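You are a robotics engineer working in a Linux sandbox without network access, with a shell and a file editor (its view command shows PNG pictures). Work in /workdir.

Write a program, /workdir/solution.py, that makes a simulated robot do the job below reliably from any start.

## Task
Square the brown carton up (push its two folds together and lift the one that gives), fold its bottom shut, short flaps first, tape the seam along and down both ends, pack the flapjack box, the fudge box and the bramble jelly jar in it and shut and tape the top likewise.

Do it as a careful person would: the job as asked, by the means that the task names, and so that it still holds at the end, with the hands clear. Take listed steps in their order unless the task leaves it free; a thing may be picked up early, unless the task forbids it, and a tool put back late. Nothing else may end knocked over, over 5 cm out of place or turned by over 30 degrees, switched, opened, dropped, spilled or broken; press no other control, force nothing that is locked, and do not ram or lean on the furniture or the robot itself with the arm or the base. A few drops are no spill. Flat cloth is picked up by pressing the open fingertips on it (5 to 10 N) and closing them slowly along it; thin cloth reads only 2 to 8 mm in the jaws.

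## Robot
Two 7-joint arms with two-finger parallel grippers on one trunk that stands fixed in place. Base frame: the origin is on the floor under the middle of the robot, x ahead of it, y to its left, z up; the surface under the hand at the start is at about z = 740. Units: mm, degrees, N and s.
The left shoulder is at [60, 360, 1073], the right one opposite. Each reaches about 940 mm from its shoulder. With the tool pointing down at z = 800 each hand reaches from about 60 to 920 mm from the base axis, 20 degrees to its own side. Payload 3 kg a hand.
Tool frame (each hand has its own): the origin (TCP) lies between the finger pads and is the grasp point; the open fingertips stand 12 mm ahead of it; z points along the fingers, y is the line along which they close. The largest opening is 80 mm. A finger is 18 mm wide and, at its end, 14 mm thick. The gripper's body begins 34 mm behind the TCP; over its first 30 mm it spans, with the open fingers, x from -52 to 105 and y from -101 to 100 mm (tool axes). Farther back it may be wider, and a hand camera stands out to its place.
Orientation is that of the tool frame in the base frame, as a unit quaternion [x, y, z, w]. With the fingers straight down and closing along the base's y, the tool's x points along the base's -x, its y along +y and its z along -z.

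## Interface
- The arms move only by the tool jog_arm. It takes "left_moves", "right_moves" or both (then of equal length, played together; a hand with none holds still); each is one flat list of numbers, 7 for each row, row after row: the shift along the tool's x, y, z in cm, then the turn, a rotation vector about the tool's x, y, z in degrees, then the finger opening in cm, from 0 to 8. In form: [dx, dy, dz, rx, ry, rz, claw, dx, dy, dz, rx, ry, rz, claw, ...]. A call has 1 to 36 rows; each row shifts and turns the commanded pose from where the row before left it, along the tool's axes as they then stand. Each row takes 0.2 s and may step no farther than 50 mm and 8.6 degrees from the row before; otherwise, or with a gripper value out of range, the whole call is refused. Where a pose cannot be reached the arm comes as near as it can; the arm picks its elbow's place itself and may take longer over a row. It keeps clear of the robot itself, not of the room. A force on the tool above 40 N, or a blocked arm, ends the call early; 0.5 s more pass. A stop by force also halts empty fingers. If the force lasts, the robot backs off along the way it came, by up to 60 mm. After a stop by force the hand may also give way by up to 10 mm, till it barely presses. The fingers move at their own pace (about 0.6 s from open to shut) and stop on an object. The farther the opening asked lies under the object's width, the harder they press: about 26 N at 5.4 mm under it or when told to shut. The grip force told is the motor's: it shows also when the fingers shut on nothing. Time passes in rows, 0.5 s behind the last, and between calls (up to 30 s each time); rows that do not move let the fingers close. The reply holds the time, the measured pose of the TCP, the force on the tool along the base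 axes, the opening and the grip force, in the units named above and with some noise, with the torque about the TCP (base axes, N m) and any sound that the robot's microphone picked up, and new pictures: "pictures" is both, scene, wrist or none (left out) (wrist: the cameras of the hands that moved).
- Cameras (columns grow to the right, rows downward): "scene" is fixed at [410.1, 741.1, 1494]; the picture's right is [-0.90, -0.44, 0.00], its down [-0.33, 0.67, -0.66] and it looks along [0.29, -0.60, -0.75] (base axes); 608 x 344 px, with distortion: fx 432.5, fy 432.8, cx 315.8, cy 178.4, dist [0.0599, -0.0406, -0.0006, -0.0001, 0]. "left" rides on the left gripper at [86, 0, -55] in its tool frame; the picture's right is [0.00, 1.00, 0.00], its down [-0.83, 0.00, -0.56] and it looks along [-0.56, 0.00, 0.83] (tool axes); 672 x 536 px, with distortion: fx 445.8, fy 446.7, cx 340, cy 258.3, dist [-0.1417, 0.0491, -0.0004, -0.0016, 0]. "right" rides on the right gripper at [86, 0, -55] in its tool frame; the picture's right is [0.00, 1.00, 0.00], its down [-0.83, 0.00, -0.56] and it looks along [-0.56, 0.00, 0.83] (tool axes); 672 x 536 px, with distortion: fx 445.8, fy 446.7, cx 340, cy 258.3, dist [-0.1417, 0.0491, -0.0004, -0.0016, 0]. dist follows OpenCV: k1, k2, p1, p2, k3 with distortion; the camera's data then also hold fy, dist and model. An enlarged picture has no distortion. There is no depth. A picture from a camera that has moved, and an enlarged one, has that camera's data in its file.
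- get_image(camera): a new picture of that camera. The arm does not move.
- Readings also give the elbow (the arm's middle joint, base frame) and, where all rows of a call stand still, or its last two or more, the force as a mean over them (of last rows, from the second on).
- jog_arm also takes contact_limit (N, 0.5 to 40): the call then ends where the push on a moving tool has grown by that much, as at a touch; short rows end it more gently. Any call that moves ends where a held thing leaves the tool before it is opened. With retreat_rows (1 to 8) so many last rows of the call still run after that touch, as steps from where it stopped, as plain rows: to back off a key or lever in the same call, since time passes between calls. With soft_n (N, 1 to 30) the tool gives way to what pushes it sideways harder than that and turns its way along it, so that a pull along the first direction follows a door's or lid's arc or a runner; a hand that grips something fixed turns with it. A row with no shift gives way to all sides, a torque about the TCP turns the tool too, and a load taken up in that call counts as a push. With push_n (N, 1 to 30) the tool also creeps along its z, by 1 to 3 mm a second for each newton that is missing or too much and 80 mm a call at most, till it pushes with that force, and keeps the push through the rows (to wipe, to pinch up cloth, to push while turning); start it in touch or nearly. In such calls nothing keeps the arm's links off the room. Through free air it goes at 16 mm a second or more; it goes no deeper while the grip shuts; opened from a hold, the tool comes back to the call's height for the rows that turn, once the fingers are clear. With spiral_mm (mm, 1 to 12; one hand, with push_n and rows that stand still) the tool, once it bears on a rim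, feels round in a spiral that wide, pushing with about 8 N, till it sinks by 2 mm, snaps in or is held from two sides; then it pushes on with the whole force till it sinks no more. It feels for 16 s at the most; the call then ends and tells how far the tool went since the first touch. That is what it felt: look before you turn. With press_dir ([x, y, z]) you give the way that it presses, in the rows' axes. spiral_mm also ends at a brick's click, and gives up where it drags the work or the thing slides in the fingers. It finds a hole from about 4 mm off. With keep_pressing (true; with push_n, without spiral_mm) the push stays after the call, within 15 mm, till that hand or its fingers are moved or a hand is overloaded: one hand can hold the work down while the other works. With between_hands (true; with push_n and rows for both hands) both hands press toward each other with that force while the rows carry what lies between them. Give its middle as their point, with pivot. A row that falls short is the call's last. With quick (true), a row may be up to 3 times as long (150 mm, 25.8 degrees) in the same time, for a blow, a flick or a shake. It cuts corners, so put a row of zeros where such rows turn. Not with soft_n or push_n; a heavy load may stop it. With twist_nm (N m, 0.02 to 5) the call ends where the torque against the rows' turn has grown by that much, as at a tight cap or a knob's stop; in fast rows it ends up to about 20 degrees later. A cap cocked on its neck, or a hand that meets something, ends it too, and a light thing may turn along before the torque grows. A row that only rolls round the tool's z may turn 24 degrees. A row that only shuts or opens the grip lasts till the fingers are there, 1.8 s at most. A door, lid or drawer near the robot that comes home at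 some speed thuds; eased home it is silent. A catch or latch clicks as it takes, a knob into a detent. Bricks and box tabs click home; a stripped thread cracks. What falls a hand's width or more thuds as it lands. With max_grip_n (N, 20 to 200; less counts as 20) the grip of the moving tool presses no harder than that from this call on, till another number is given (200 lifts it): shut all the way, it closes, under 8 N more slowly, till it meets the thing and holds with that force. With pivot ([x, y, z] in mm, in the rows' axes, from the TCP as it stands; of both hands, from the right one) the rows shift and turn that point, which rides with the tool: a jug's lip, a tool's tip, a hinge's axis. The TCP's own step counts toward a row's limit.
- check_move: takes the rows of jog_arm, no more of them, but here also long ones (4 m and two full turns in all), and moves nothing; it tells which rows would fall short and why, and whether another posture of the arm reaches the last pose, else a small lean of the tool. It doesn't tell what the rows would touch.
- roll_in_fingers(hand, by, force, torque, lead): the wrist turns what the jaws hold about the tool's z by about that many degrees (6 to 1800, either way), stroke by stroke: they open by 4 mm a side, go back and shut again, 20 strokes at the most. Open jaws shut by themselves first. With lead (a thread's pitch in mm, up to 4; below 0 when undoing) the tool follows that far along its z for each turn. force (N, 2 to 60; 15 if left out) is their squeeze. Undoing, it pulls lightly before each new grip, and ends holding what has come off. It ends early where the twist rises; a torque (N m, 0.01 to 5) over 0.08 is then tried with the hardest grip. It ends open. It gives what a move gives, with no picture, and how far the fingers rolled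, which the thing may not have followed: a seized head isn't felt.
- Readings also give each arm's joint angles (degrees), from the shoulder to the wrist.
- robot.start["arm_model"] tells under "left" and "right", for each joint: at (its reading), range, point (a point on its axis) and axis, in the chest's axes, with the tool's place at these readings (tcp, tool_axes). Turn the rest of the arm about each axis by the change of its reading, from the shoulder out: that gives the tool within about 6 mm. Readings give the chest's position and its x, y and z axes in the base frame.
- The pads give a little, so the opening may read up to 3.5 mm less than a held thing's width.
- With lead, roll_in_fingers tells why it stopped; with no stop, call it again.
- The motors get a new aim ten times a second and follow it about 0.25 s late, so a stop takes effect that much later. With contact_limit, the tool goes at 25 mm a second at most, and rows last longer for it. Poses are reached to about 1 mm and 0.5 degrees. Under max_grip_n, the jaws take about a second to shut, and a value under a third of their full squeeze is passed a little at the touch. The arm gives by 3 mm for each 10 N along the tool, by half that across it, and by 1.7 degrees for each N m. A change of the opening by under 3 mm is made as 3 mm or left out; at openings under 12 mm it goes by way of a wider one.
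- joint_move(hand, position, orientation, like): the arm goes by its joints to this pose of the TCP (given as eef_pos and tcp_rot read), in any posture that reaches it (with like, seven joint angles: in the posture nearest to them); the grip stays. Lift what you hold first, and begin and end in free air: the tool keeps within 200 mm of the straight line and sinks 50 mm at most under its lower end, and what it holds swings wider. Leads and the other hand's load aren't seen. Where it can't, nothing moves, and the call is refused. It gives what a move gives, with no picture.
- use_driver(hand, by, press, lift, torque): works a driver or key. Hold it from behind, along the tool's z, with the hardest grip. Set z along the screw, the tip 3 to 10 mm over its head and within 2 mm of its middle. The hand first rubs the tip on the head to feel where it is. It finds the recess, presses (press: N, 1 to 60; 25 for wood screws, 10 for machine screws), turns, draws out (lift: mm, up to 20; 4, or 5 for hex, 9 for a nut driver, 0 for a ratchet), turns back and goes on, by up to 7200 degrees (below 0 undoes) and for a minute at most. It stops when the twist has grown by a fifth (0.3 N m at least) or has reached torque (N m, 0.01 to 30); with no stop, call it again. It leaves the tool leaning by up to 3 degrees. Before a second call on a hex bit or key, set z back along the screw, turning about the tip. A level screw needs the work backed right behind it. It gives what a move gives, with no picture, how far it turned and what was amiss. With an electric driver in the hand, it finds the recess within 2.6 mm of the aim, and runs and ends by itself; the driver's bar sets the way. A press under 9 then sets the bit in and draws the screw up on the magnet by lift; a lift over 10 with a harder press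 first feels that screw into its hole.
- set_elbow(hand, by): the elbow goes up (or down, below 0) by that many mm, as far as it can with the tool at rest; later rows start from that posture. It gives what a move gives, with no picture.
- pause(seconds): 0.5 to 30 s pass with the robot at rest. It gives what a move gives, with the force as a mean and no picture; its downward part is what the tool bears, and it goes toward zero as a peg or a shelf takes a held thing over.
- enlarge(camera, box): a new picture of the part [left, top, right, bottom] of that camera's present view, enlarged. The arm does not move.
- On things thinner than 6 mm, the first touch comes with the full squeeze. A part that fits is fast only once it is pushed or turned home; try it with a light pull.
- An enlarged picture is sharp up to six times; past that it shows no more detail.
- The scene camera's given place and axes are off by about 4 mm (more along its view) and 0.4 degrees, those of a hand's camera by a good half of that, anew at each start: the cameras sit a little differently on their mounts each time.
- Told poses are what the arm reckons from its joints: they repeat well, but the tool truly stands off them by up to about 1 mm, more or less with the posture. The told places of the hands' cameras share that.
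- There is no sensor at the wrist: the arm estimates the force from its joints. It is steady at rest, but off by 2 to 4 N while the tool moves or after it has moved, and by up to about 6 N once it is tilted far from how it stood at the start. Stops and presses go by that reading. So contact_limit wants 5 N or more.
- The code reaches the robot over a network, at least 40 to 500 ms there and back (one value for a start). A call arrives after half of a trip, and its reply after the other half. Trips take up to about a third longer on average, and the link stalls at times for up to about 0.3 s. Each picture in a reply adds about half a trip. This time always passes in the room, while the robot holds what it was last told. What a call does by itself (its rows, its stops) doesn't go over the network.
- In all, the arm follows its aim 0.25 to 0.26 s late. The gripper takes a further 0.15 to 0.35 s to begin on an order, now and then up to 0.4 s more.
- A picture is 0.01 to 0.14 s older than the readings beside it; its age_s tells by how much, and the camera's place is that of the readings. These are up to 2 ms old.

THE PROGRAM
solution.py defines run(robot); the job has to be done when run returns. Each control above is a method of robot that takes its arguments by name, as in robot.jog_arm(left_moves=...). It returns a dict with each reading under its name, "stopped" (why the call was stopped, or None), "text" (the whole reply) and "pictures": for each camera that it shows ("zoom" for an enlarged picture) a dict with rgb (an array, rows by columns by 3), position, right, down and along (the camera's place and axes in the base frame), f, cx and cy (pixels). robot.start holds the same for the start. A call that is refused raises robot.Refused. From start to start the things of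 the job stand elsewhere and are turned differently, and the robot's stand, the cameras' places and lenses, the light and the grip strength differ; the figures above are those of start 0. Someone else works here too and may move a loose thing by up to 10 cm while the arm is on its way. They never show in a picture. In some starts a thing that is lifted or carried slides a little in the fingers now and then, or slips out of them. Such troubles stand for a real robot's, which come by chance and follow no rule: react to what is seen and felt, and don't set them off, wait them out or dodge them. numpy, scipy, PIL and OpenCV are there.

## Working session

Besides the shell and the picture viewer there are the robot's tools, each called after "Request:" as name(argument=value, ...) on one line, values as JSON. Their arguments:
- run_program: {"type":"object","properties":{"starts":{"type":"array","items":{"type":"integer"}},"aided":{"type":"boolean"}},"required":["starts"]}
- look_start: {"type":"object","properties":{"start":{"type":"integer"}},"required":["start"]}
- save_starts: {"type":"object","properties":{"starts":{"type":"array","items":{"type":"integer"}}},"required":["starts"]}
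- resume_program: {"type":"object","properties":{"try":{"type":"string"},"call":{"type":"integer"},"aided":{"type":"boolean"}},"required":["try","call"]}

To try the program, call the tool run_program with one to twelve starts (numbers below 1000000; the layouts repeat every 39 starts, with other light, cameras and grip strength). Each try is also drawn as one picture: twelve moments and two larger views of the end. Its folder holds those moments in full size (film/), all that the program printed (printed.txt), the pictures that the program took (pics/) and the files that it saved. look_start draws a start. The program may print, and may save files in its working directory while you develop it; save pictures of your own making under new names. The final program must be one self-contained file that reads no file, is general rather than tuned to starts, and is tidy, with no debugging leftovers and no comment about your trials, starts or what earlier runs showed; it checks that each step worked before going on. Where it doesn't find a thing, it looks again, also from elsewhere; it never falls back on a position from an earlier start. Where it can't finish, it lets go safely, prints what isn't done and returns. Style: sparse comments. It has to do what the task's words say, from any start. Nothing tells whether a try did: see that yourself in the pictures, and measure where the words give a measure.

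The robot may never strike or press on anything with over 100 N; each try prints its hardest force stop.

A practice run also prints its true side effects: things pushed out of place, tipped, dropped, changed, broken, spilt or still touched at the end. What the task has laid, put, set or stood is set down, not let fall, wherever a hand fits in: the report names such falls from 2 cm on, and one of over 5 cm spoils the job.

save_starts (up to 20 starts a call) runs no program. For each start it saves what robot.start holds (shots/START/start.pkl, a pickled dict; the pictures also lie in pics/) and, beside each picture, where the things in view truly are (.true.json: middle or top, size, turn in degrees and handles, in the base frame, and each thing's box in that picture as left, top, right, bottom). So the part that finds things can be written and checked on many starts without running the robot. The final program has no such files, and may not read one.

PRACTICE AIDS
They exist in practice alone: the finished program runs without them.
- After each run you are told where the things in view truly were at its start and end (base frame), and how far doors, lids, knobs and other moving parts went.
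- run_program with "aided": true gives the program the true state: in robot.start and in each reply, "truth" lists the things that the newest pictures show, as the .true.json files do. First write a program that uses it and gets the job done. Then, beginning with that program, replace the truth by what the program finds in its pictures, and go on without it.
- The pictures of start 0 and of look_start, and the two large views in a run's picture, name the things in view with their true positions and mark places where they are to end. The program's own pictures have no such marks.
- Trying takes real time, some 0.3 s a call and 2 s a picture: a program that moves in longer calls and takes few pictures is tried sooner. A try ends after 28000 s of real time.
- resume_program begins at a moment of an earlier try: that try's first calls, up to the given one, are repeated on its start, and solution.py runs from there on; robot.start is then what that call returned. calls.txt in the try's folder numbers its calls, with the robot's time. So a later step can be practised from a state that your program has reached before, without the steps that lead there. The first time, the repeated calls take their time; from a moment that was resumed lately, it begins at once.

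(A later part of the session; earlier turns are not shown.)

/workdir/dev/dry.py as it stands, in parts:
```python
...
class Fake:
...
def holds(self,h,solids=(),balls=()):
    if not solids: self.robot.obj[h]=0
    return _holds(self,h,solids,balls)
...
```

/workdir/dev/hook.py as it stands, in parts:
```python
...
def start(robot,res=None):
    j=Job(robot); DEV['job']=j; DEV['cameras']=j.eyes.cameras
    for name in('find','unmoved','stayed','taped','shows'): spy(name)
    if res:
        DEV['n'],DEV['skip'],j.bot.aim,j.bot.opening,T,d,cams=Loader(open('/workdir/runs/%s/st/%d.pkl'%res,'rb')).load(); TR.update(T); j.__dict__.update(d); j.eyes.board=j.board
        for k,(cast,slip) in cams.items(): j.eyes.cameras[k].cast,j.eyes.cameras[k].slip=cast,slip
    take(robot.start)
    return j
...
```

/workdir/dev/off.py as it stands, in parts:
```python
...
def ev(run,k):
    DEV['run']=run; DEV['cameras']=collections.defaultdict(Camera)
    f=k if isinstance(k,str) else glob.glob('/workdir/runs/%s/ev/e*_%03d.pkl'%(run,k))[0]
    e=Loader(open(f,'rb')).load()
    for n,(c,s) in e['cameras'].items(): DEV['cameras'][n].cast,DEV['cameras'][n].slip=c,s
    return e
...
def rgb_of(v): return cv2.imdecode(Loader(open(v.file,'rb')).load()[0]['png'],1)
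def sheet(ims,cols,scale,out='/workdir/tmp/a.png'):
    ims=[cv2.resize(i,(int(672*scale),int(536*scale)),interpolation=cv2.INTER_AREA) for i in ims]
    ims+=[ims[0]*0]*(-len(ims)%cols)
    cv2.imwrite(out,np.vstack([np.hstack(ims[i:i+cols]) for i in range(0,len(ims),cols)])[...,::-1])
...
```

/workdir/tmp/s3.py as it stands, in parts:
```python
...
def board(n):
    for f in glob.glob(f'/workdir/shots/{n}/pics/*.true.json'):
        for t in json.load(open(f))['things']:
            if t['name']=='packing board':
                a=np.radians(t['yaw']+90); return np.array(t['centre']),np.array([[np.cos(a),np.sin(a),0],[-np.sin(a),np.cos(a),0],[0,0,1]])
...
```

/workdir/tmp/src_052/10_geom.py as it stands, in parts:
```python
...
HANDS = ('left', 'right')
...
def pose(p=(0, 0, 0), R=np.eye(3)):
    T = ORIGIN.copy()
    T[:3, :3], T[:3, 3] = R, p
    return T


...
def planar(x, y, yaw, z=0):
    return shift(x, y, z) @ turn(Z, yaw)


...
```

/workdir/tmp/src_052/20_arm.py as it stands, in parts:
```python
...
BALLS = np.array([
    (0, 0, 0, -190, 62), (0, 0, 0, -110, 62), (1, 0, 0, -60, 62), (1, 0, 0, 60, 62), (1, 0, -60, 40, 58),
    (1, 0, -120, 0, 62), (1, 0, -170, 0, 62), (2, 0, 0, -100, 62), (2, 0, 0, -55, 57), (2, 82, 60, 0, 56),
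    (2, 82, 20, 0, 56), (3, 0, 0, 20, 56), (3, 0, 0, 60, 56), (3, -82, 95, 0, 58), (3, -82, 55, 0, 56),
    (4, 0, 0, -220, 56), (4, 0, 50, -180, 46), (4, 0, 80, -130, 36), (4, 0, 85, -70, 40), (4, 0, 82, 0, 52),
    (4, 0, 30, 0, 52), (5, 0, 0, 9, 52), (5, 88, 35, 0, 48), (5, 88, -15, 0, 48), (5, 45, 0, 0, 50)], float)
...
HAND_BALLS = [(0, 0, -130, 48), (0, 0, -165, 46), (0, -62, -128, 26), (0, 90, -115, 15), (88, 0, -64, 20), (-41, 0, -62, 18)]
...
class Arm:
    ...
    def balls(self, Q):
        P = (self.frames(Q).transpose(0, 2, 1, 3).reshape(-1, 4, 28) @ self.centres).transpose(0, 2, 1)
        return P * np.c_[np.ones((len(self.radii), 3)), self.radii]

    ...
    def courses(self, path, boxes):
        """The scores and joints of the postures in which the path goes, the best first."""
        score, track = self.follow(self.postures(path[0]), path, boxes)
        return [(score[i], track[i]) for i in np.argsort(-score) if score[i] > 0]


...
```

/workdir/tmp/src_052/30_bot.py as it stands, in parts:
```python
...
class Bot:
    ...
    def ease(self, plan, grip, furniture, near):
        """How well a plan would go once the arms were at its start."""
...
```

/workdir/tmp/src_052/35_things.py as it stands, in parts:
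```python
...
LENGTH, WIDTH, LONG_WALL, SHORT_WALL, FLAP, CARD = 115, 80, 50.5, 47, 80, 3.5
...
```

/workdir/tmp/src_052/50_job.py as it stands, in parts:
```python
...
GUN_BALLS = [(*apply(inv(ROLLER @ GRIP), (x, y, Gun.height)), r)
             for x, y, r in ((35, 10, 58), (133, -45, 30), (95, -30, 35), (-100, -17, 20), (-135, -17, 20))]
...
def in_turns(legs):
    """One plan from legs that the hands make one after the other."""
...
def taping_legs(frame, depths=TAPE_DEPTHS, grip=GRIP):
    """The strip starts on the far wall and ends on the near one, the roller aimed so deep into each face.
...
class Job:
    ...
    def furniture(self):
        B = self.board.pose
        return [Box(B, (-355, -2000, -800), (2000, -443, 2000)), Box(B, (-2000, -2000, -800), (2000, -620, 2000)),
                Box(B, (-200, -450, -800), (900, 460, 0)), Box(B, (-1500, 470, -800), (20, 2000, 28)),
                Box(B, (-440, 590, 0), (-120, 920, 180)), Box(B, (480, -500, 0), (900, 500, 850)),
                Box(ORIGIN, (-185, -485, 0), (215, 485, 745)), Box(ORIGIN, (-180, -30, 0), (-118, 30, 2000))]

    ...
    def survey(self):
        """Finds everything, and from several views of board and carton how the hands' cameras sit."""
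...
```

```bash
cd /workdir; for n in 77 62; do echo "-- $n"; awk '/== 8/,0' runs/052_start$n/log.txt | grep -v "heard': 'rip\| e[0-9]* " | sed 's/ | br.*//; s/l e([^)]*) F([^)]*)//' | cut -c1-260 | sed -n 3,26p | grep -v " hold \| come \| far \| up \| over \| begin "; done; echo; awk '/== 8/,0' runs/052_start53/log.txt | cut -c1-160 | sed -n 6,10p; grep -h "station" runs/052_start{53,77,62}/log.txt | tail -8; awk '/== 2/,0' runs/052_start60/log.txt | cut -c1-200 | head -12
```

```text
-- 77
    ready 0 [0.55] [('r', '(-47,-21,-1,153,-2,62,-6)')]
133 316s tape gun 21.8 28.8  r e(0,0,0) F(1,-3,-7)
    ready 0 [0.01] [('l',), ('r', '(-25,36,19,82,91,91,83)')]
    held -0.8 (3,0) 15.0 0.77 24
    slid 8.1
147 352s along  r e(1,0,2) F(2,-1,8)
148 356s TROUBLE a hand did not reach its place  r e(0,0,0) F(-1,-1,-1)
    ready 0 [0.82] [('r', '(-72,-68,23,124,66,111,-37)', '(-114,-53,58,145,35,85,-42)')]
    refused it found no way there; nothing moved
  ! 152 joint_move  {'heard': 'snap'}
  ! 153 other posture right (-72,-68,23,124,66,111,-37) (-39,-58,17,127,49,88,-25)
    astray 23
156 368s down  r e(-1,0,0) F(0,-1,-4)
159 373s put back  r e(0,0,0) F(0,-2,1)
    ready 0 [0.72] [('r',)]
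    ready 0 [0.8] [('r', '(-127,-76,71,147,56,95,-56)')]
-- 62
    ready 0 [0.77] [('r', '(-43,-19,-7,151,-5,61,-6)')]
134 333s tape gun 21.8 29.8  r e(0,1,-1) F(-1,0,-6)
    ready 0 [0.24] [('l',), ('r',)]
    held -1.4 (7,0) 15.0 0.43 13
    slid 22.8
142 350s deeper  r e(1,-1,0) F(4,1,0)
143 351s deeper  r e(1,-1,0) F(6,1,0)
144 352s deeper  r e(2,-1,1) F(8,0,0)
151 374s along  r e(0,0,-1) F(0,-1,4)
  ! 152 swerve right (-32,-22,8,161,76,112,10) (-34,-28,2,177,62,109,-39) (-49,-33,18,174,68,120,-26) other (-8,61,66,99,-41,26,-31)
152 378s TROUBLE a hand did not reach its place  r e(0,0,0) F(1,0,1)
    ready 0 [1.0] [('r', '(-40,-56,-6,125,48,105,-17)', '(-42,-24,-7,145,-5,72,-6)')]
    refused it found no way there; nothing moved
  ! 156 joint_move  {'heard': 'snap'}
160 391s down  r e(0,0,0) F(2,-1,1)
163 395s put back  r e(0,0,0) F(1,0,0)
    ready 0 [0.67] [('r',)]
    ready 0 [0.67] [('r',)]

132 310s tape gun 22.0 38.5 l e(1,0,1) F(1,-3,4) r e(-1,1,0) F(2,1,-6) | br(-161,193,131) ba(-58,66,131) 175.0 90 bbf=47 fbf=44 ftf=1 lbf=88 lw=89 rbf=88 rw=89
    ready 0 [0.0] None
    ready 0 [1.0] [('l',)]
    ready 1 [0.54, 0.89] [('r',)]
    ready 0 [0.0] None
== 1 choose_station call 12 real 62 cpu 7
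    station (-104,130,0) 42 4 0.26
== 1 choose_station call 12 real 56 cpu 3
    station (-104,115,0) 42 0 0.25
    station (-104,100,0) 42 2 0.26
== 1 choose_station call 12 real 54 cpu 3
    station (-104,115,0) 42 0 0.33
== 2 make_room call 12 real 77 cpu 4
    room flapjack box 134 ['left', 'right'] True
    ready 3 [0.0, 0.0, 0.0, 1.0] [('l',)]
    14 e6 find flapjack box ['1.6 1.00 102'] err(-0.1,0.5,0.4)  (-19,1,-6)
    ready 0 [0.0] None
    ready 0 [1.0] [('l',)]
    ready 2 [0.0, 0.13, 0.88] [('r', '(-59,-29,20,143,11,65,-9)')]
    ready 0 [0.64] [('r', '(-123,-56,145,65,-19,73,-101)')]
    19 e7 confirm flapjack box 0.6 1.1 1.00 81 0.7 83 err(-0.2,0.8,0.4)  
  ! 20 jog_arm stopped in row 4 (right hand): the force on the tool passed its limit at 40 N (the readings are from after the {}
20 66s TROUBLE a move was stopped in row 4 (right hand): the force on the tool passed its limit at 40 N (the readings are from after the stop) l e(1,-1,0) F(1,-2,0) r e(0,0,0) F(3,1,2) | br(0,100,2) b
    room flapjack box 134 ['left', 'right'] True
```

```bash
cd /workdir; grep -h "held \|slid [0-9]" runs/052_*/log.txt | paste - - | awk '{printf "%s %s %s %s→%s; ",$2,$3,$5,$6,$8}'; echo; grep -h "out of reach" runs/052_start{77,62}/log.txt | cut -c1-330 | head -4
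cat > tmp/b1.py <<'EOF'
import sys; ZZ=float(sys.argv[2]); sys.argv=['x',sys.argv[1]]; N=int(sys.argv[1]); __name__='lib'
exec(open('/workdir/dev/dry.py').read())
j=start(Fake(N)); j.survey(); B=j.board.pose
j.bot.holds('right',balls=GUN_BALLS)
for v in (-104,-76,-48):
  for u in (100,130,160,190,220,250,280):
    row=[]
    for yaw in range(-6,49,6):
        P=in_turns(taping_legs(B@planar(v,u,yaw,LONG_WALL+ZZ)).values())
        e=min(j.ease({h:P[h]},22,*j.about) for h in HANDS)
        row.append('%2d'%min(99,100*e) if e>0 else ' .')
    print('%4d %4d '%(v,u),' '.join(row),flush=True)
EOF
export OMP_NUM_THREADS=1; echo "yaw -6..48: bottom | top"; timeout 400 python3 tmp/b1.py 14 80 > tmp/o1.txt & timeout 400 python3 tmp/b1.py 14 3.5 > tmp/o2.txt; wait; paste tmp/o1.txt tmp/o2.txt
```

```text
-0.8 (1,0) 0.68 21→3.1; -0.9 (0,0) 0.73 24→1.8; -1.0 (4,0) 0.70 21→13.5; -1.1 (1,0) 0.86 24→2.5; 101 jog_arm in row→(right; -0.6 (-1,0) 0.79 26→2.9; -0.7 (0,0) 0.81 26→1.3; -1.4 (7,0) 0.43 13→22.8; -1.4 (7,0) 0.41 12→23.0; -1.4 (8,0) 0.43 12→24.6; -0.9 (1,0) 0.77 24→4.3; -0.8 (1,0) 0.78 25→4.1; -0.8 (3,0) 0.77 24→8.1; -0.3 (2,0) 0.74 23→6.5; -0.4 (3,0) 0.71 22→8.5; 
  ! 148 jog_arm  {'right hand out of reach, approached as far as the arm can': "row 16 (row 16: the arm would meet the robot's body; short by 7.0 mm and 2.0 degrees)"}
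  ! 186 jog_arm  {'right hand out of reach, approached as far as the arm can': "row 19 (row 19: the arm would meet the robot's body; short by 5.0 mm and 1.0 degrees)", 'the right upper arm leant on something, up to 5 N': ''}
  ! 224 jog_arm  {'right hand out of reach, approached as far as the arm can': "row 16 (row 16: the arm would meet the robot's body; short by 6.0 mm and 2.0 degrees)"}
  ! 152 jog_arm  {'right hand out of reach, approached as far as the arm can': "row 15 (row 15: the arm would meet the robot's body; short by 7.0 mm and 2.0 degrees)", 'heard': 'rip'}
yaw -6..48: bottom | top
-104  100   .  .  .  .  .  .  .  .  .  .	-104  100   .  .  .  .  .  .  . 47 42 43
-104  130   .  .  .  .  .  .  .  . 31 43	-104  130   .  .  .  .  .  .  . 50 42 43
-104  160   .  .  .  .  .  .  .  . 59 99	-104  160   . 11  .  .  .  .  . 50 42 43
-104  190   .  . 10  .  .  .  . 10 91 88	-104  190   .  . 37 11  .  2 24 50 42 43
-104  220   .  . 51 34  2  .  6 44 93  .	-104  220   .  . 66 69 51 50 67 50 42  .
-104  250   .  .  . 99 70 54 60 88  .  .	-104  250   .  . 72 99 99 98 69 50  .  .
-104  280   .  .  . 99 99 99 99  .  .  .	-104  280   .  .  . 99 99 98 69  .  .  .
 -76  100   .  .  .  .  .  .  .  2 23 41	 -76  100   .  .  .  .  .  .  .  .  .  .
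 -76  130   .  .  .  .  .  .  . 34 84 96	 -76  130   .  .  .  .  .  .  .  .  .  .
 -76  160   .  .  .  .  .  .  . 62 99 81	 -76  160   .  .  .  .  .  .  .  .  .  .
 -76  190   .  .  .  .  .  .  5 70 86  .	 -76  190   .  .  . 14  . 21  .  .  .  .
 -76  220   .  .  . 52 29 28 49 94  .  .	 -76  220   .  .  . 14  . 21  .  .  .  .
 -76  250   .  .  .  . 93 83 98  .  .  .	 -76  250   .  .  . 14  . 21  .  .  .  .
 -76  280   .  .  .  . 99 99 53  .  .  .	 -76  280   .  .  .  .  . 21  .  .  .  .
 -48  100   .  .  .  .  .  . 20 44 35 37	 -48  100   .  .  .  .  .  .  .  .  .  .
 -48  130   .  .  .  .  .  . 24 44 35 37	 -48  130   .  .  .  .  .  .  .  .  .  .
 -48  160   .  .  .  .  .  . 32 44 35  .	 -48  160   .  .  .  .  .  .  .  .  .  .
 -48  190   .  .  .  .  5 19 58 44  .  .	 -48  190   .  .  .  .  .  .  .  .  .  .
 -48  220   .  .  .  . 60 67 63  .  .  .	 -48  220   .  .  .  .  .  .  .  .  .  .
 -48  250   .  .  .  . 71 91  .  .  .  .	 -48  250   .  .  .  .  .  .  .  .  .  .
 -48  280   .  .  .  .  . 74  .  .  .  .	 -48  280   .  .  .  .  .  .  .  .  .  .
```

```bash
cd /workdir; cat > tmp/b5.py <<'EOF'
import sys; sys.argv=['x','0']; N=0; __name__='lib'
exec(open('/workdir/dev/dry.py').read())
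j=start(Fake(N)); j.survey(); B=j.board.pose
j.bot.holds('right',balls=GUN_BALLS)
L=taping_legs(B@planar(-35,10,-18,LONG_WALL+CARD)); P=in_turns(L.values())
names=['0']+[n for n,(h,p) in L.items() for _ in p]
S={h:j.bot.arm[h].balls(j.bot.arm[h].courses(P[h],j.furniture())[0][1]) for h in HANDS}
for k,n in enumerate(names):
    A,C=S['left'][k,:-3],S['right'][k,:-3]; G=np.linalg.norm(A[:,None,:3]-C[None,:,:3],axis=-1)-A[:,None,3]-C[None,:,3]
    if G.min()<45: print(n,round(G.min()),np.array(np.unravel_index(G.argmin(),G.shape))-len(BALLS),end='; ')
print(len(HAND_BALLS))
EOF
python3 tmp/b5.py
cat > tmp/c3.py <<'EOF'
exec(open('/workdir/dev/off.py').read())
run='052_start60'; e=ev(run,7); print(e['after'].pose.round(2),e['after'].form,e['truth'][1]); ims=[rgb_of(v) for v in e['args'][0]]+[rgb_of(v) for v in ev(run,6)['args'][0]]
sheet(ims,2,.7)
EOF
python3 tmp/c3.py; grep -n "^2[01] \|^19 " runs/052_start60/calls.txt | cut -c1-400
```

```text
aside 38 [5 6]; aside 29 [14 16]; steady 38 [14 18]; along 17 [ 5 16]; along 31 [ 5 16]; along 42 [ 6 18]; cut 35 [ 6 16]; 16
[[  0.7   0.7   0.  807.5]
 [ -0.7   0.7   0.  -90.8]
 [  0.    0.    1.  752. ]
 [  0.    0.    0.    1. ]] [-19.5   0.7  -6. ] (np.float64(18.99866478441375), np.float64(0.22952454572464762), -5.0)
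19:19 64.5 s get_image
20:20 66.2 s jog_arm
21:21 67.3 s jog_arm
```

View /workdir/tmp/a.png

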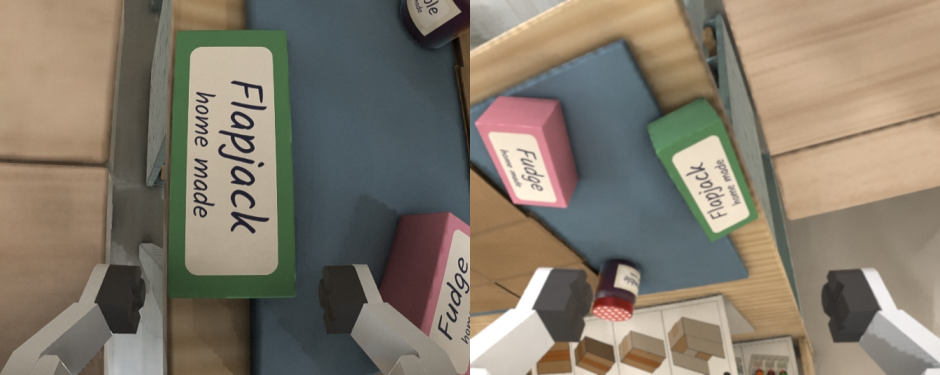

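```bash
cd /workdir; wc -l src/*.py dev/*.py; cat src/10_geom.py src/20_arm.py
```

```text
   165 src/10_geom.py
   155 src/20_arm.py
   166 src/30_bot.py
   153 src/35_things.py
   286 src/40_vision.py
   795 src/50_job.py
    46 dev/cam.py
    93 dev/dry.py
     2 dev/e.py
    21 dev/e1.py
     2 dev/e_full.py
     7 dev/ed.py
    10 dev/ev.py
   119 dev/hook.py
    36 dev/kin.py
    42 dev/lib0.py
   109 dev/lib1.py
    16 dev/montage.py
    26 dev/off.py
    90 dev/plan.py
    23 dev/sv.py
    33 dev/vt.py
  2395 total
"""Square a carton up, shut and tape its bottom, pack three goods, shut and tape its top."""
import collections
import contextlib
import copy
import itertools
from functools import partial

import cv2
import numpy as np
from scipy.optimize import least_squares
from scipy.spatial.transform import Rotation

X, Y, Z = np.eye(3)
ORIGIN = np.eye(4)
HANDS = ('left', 'right')
SIDE = {'left': 1, 'right': -1}
OTHER = {'left': 'right', 'right': 'left'}
inv = np.linalg.inv


class Trouble(Exception):
    pass


class Dropped(Trouble):
    pass


class NoWay(Trouble):
    pass


# Geometry. A pose is a 4 x 4 matrix; lengths are in mm, angles in degrees.

def vec(*a):
    return np.array(a, float)


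def sin(a):
    return np.sin(np.radians(a))


def cos(a):
    return np.cos(np.radians(a))


def unit(v):
    return np.asarray(v, float) / np.linalg.norm(v)


def wrap(a, period=360):
    return (a + period / 2) % period - period / 2


def pose(p=(0, 0, 0), R=np.eye(3)):
    T = ORIGIN.copy()
    T[:3, :3], T[:3, 3] = R, p
    return T


def shift(*p):
    return pose(np.hstack(p))


def turn(axis, angle):
    return pose(R=cv2.Rodrigues(axis * np.radians(angle))[0])


def facing(z, x):
    z = unit(z)
    x = unit(x - z * (z @ x))
    return pose(R=np.column_stack([x, np.cross(z, x), z]))


def planar(x, y, yaw, z=0):
    return shift(x, y, z) @ turn(Z, yaw)


def yaw_of(T):
    return np.degrees(np.arctan2(T[1, 0], T[0, 0]))


def apply(T, P):
    return np.asarray(P, float) @ T[:3, :3].T + T[:3, 3]


def rotvec(A, B):
    return cv2.Rodrigues(A[:3, :3].T @ B[:3, :3])[0].ravel()


def blend(A, B, t):
    return pose(A[:3, 3] + t * (B[:3, 3] - A[:3, 3]), A[:3, :3] @ cv2.Rodrigues(t * rotvec(A, B))[0])


def raised(T, z):
    T = T.copy()
    T[2, 3] = z
    return T


def corners(lo, hi):
    return np.array(list(itertools.product(*zip(lo, hi))), float)


def dense(paths, step, swing):
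    """Cuts paths of equal length into steps together; also gives each step's leg."""
    out, legs = {h: [p[0]] for h, p in paths.items()}, [0]
    for k in range(1, len(next(iter(paths.values())))):
        n = max(max(np.linalg.norm(p[k][:3, 3] - p[k - 1][:3, 3]) / step,
                    np.degrees(np.linalg.norm(rotvec(p[k - 1], p[k]))) / swing) for p in paths.values())
        n = max(1, int(np.ceil(n)))
        legs += [k] * n
        for h, p in paths.items():
            out[h] += [blend(p[k - 1], p[k], i / n) for i in range(1, n + 1)]
    return out, legs


class Box:
    def __init__(self, T, lo, hi):
        self.pose, self.lo, self.hi = T, vec(*lo), vec(*hi)

    def moved(self, T):
        solid = copy.copy(self)
        solid.pose = T @ self.pose
        return solid

    def wire(self):
        """84 points along the edges."""
        P = apply(self.pose, corners(self.lo, self.hi))
        return np.linspace(P[[0, 0, 0, 3, 3, 3, 5, 5, 5, 6, 6, 6]], P[[1, 2, 4, 1, 2, 7, 1, 4, 7, 2, 4, 7]], 7).reshape(-1, 3)

    def beyond(self, P):
        return np.maximum(self.lo[:, None] - P, P - self.hi[:, None])

    def distance(self, P):
        back = self.pose[:3, :3].T
        d = self.beyond(back @ P.reshape(-1, 3).T - back @ self.pose[:3, 3:])
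        return (np.sqrt((np.maximum(d, 0) ** 2).sum(0)) + np.minimum(d.max(0), 0)).reshape(P.shape[:-1])

    def points(self, step):
        ticks = [np.linspace(a, b, int((b - a) / step) + 2) for a, b in zip(self.lo, self.hi)]
        P = apply(self.pose, np.stack(np.meshgrid(*ticks), -1).reshape(-1, 3))
        return P[np.abs(self.distance(P)) < step / 4]


class Can(Box):
    def __init__(self, T, radius, bottom, top):
        super().__init__(T, (-radius, -radius, bottom), (radius, radius, top))

    def wire(self):
        a, r = np.arange(84) * 360 / 42, self.hi[0]
        return apply(self.pose, np.c_[r * cos(a), r * sin(a), np.repeat([self.lo[2], self.hi[2]], 42)])

    def beyond(self, P):
        return np.stack([np.hypot(P[0], P[1]) - self.hi[0], super().beyond(P)[2]])


def margin(points, path, solids):
    """How near the points come to the solids while they ride along the path."""
    P = np.array([apply(T, points) for T in dense({0: path}, 20, 12)[0][0]])
    return min([s.distance(P).min() for s in solids], default=np.inf)


def apart(A, B, lever=2.5):
    return np.linalg.norm(A[:2, 3] - B[:2, 3]) + lever * abs(wrap(yaw_of(A) - yaw_of(B)))

# The arms: kinematics, and the choice of a posture that keeps the links off the room.

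LINKS = np.array([turn(X, twist) @ shift(a, 0, d) for a, d, twist in (
    (0, 0, 0), (0, 0, -90), (0, 316, 90), (82.5, 0, 90), (-82.5, 384, -90), (0, 0, 90), (88, 0, 90))])
SIGNS = {'left': vec(-1, 1, -1, -1, -1, -1, -1), 'right': vec(1, 1, 1, -1, 1, -1, 1)}
ZERO = vec(0, 0, 0, 0, 0, 180, 0)
LOWEST, HIGHEST = vec(-164, -99, -164, 6, -164, -33, -209), vec(164, 99, 164, 174, 164, 179, 119)
FLANGE = 207
# Balls round the links: link, centre, radius.
BALLS = np.array([
    (0, 0, 0, -190, 62), (0, 0, 0, -110, 62), (1, 0, 0, -60, 62), (1, 0, 0, 60, 62), (1, 0, -60, 40, 58),
    (1, 0, -120, 0, 62), (1, 0, -170, 0, 62), (2, 0, 0, -100, 62), (2, 0, 0, -55, 57), (2, 82, 60, 0, 56),
    (2, 82, 20, 0, 56), (3, 0, 0, 20, 56), (3, 0, 0, 60, 56), (3, -82, 95, 0, 58), (3, -82, 55, 0, 56),
    (4, 0, 0, -220, 56), (4, 0, 50, -180, 46), (4, 0, 80, -130, 36), (4, 0, 85, -70, 40), (4, 0, 82, 0, 52),
    (4, 0, 30, 0, 52), (5, 0, 0, 9, 52), (5, 88, 35, 0, 48), (5, 88, -15, 0, 48), (5, 45, 0, 0, 50)], float)
UPPER_BALLS, ELBOW_BALLS = slice(0, 9), slice(7, 16)
# Balls in the tool frame.
HAND_BALLS = [(0, 0, -130, 48), (0, 0, -165, 46), (0, -62, -128, 26), (0, 90, -115, 15), (88, 0, -64, 20), (-41, 0, -62, 18)]
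HAND_BALLS += [(0, y, z, 21) for y in range(-80, 81, 40) for z in (-54, -88)]
FINGER_BALLS = [(0, y, -3, 15) for y in (-45, 0, 45)]
SEEDS = np.array([(a, b, c, 100, e, 70, -45) for a in (-70, -35, 0, 35, 70, 100) for b in (-25, 25, 60)
                  for c in range(-90, 91, 30) for e in (0, 80, -80)], float)
DETOURS = np.random.default_rng(0).normal(size=(50, 7)) * np.linspace(0, 1, 50)[:, None] * [40, 40, 40, 40, 30, 30, 0]
# An arm from moment to moment: its balls, points along its forearm, and the room round its elbow.
Sweep = collections.namedtuple('Sweep', 'balls forearm room')


class Arm:
    def __init__(self, hand, shoulder):
        self.sign, self.shoulder = SIGNS[hand], shoulder
        self.carry([])

    def carry(self, load):
        balls = np.vstack([BALLS] + [(6, -x, -y, z + FLANGE, r) for x, y, z, r in HAND_BALLS + load + FINGER_BALLS])
        self.centres = np.column_stack([np.kron(np.arange(7) == link, (x, y, z, 1)) for link, x, y, z, _ in balls])
        self.radii = balls[:, 4]

    def frames(self, Q):
        Q = np.radians(np.atleast_2d(Q) * self.sign + ZERO)
        T = np.tile(LINKS, (len(Q), 1, 1, 1))
        c, s, x, y = np.cos(Q)[..., None], np.sin(Q)[..., None], LINKS[..., 0], LINKS[..., 1]
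        T[..., 0], T[..., 1] = c * x + s * y, c * y - s * x
        T[:, 0, :3, 3] += self.shoulder
        for j in range(1, 7):
            T[:, j] = T[:, j - 1] @ T[:, j]
        return T

    def tool(self, q):
        return self.frames(q)[0, 6] @ shift(0, 0, FLANGE) @ turn(Z, 180)

    def twists(self, T, tcp):
        axes = T[:, :, :3, 2] * self.sign[:, None]
        return np.concatenate([np.cross(axes, tcp[:, None] - T[:, :, :3, 3]) / 1000, axes], 2)

    def swivelled(self, q, angles):
        """The postures beside q that have the same tool pose."""
        return q + np.outer(angles, np.linalg.svd(self.twists(self.frames(q), self.tool(q)[None, :3, 3])[0])[0][:, -1])

    def solve(self, Q, goal, rounds=3):
        """Least joint motion from each posture to the goal, as the robot does it in a jog."""
        Q = np.array(np.atleast_2d(Q), float)
        for k in range(rounds + 1):
            T = self.frames(Q)
            tcp = T[:, 6, :3, 3] + FLANGE * T[:, 6, :3, 2]
            R = T[:, 6, :3, :3] * [-1, -1, 1]
            e = np.c_[(goal[:3, 3] - tcp) / 1000, Rotation.from_matrix(goal[:3, :3] @ R.transpose(0, 2, 1)).as_rotvec()]
            if k == rounds:
                return Q, 1000 * np.linalg.norm(e[:, :3], axis=1) + np.degrees(np.linalg.norm(e[:, 3:], axis=1))
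            Jt = self.twists(T, tcp)
            d = (Jt @ np.linalg.solve(Jt.transpose(0, 2, 1) @ Jt + 2e-5 * np.eye(6), e[..., None]))[..., 0]
            Q += np.degrees(d * np.minimum(1, .35 / (np.abs(d).max(1, keepdims=True) + 1e-9)))

    def balls(self, Q):
        P = (self.frames(Q).transpose(0, 2, 1, 3).reshape(-1, 4, 28) @ self.centres).transpose(0, 2, 1)
        return P * np.c_[np.ones((len(self.radii), 3)), self.radii]

    def sweep(self, Q, boxes):
        T, P = self.frames(Q), self.balls(Q)
        elbow = P[:, ELBOW_BALLS]
        room = np.min([np.full(elbow.shape[:2], 900)] + [b.distance(elbow[..., :3].copy()) - elbow[..., 3] for b in boxes], (0, 2))
        return Sweep(P, np.linspace(T[:, 3, :3, 3], T[:, 4, :3, 3], 7, axis=1), room)

    def postures(self, goal):
        Q, miss = self.solve(SEEDS, goal, 14)
        middle = (LOWEST + HIGHEST) / 2
        Q = wrap(Q - middle) + middle
        Q = Q[(miss < .5) & (slack(Q) > .1)]
        return Q[np.unique(np.round(Q / 12), axis=0, return_index=True)[1]]

    def clearance(self, Q, boxes, count=None):
        """How far the first `count` balls keep off the boxes, and the hand with its load off the upper arm."""
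        P = self.balls(Q)
        centres = P[:, :count, :3].copy()
        room = (np.min([b.distance(centres) for b in boxes], 0) - P[:, :count, 3]).min(1)
        return np.minimum(room, gap_between(P[:, UPPER_BALLS], P[:, len(BALLS):], None))

    def follow(self, Q, path, boxes, count=len(BALLS)):
        """How well the path goes from each posture (1 is at ease, under 0 fails), and the joints at its corners."""
        worst, track = np.ones(len(Q)), [Q]
        poses, legs = dense({0: path}, 60, 12)
        for T, leg in zip(poses[0], legs):
            Q, alive = Q.copy(), worst > 0
            if alive.any():
                after, miss = self.solve(Q[alive], T)
                worst[alive] = np.min([worst[alive], self.clearance(after, boxes, count) / 30, slack(after), (after[:, 3] - 22) / 15,
                                       (45 - np.abs(after - Q[alive]).max(1)) / 15, np.where(miss > 1, -miss, 1)], 0)
                Q[alive] = after
            track[leg:] = [Q]
        return worst, np.stack(track, 1)

    def route(self, start, end, boxes):
        """A swing from posture to posture, straight or by way of a third: its score, stops and course."""
        vias = (start + end) / 2 + DETOURS
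        for vias in (vias[:1], vias[slack(vias) > .2]):
            if len(vias):
                course = np.concatenate([np.linspace(start, vias, 7, axis=1)[:, 1:], np.linspace(vias, end, 7, axis=1)[:, 1:]], 1)
                score = np.minimum(1, self.clearance(course.reshape(-1, 7), boxes).reshape(len(vias), -1).min(1) / 20)
                k = np.argmax(score - np.linalg.norm(vias - (start + end) / 2, axis=1) / 400)
                found = score[k], [end] if len(vias) == 1 else [vias[k], end], np.vstack([start, course[k]])
                if score[k] > .6:
                    break
        return found

    def courses(self, path, boxes):
        """The scores and joints of the postures in which the path goes, the best first."""
        score, track = self.follow(self.postures(path[0]), path, boxes)
        return [(score[i], track[i]) for i in np.argsort(-score) if score[i] > 0]


def hand_parts(opening):
    parts = [Box(ORIGIN, (-20, -101, -108), (20, 101, -34)), Box(ORIGIN, (-52, -16, -80), (-20, 16, -45)),
             Box(shift(88, 0, -64) @ turn(Y, -34), (-16, -14, -12), (16, 14, 9))]
    for T in (shift(0, opening / 2, 0), turn(Z, 180) @ shift(0, opening / 2, 0)):
        parts += [Box(T, (-9, 0, -6), (9, 14, 12)), Box(T, (-10, 0, -14), (10, 20, -6)), Box(T, (-11, 0, -34), (11, 26, -14))]
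    return parts


def gap_between(A, B, last=-len(FINGER_BALLS)):
    """Least distance of two arms' balls, the fingers left out, moment by moment."""
    A, B = A[..., :last, None, :], B[..., None, :last, :]
    return (np.sqrt(sum((A[..., k] - B[..., k]) ** 2 for k in range(3))) - A[..., 3] - B[..., 3]).min((-1, -2))


def harmony(a, b, count=None):
    """How well two sweeps go together. The robot swerves the elbows when the forearms near each other, which takes room."""
    a, b = (Sweep(*[values[:count] for values in sweep]) for sweep in (a, b))
    apart = np.linalg.norm(a.forearm[:, :, None] - b.forearm[:, None], axis=-1).min((1, 2))
    calm = np.interp(apart, [150, 225, 245, 265], [.01, .04, .15, 1]) + np.interp(np.minimum(a.room, b.room), [0, 120, 260], [0, .05, .5])
    return min(gap_between(a.balls, b.balls).min() / 35, calm.min())


def slack(Q):
    return (np.minimum(Q - LOWEST, HIGHEST - Q) / [20, 20, 20, 8, 20, 20, 20]).min(-1)
```

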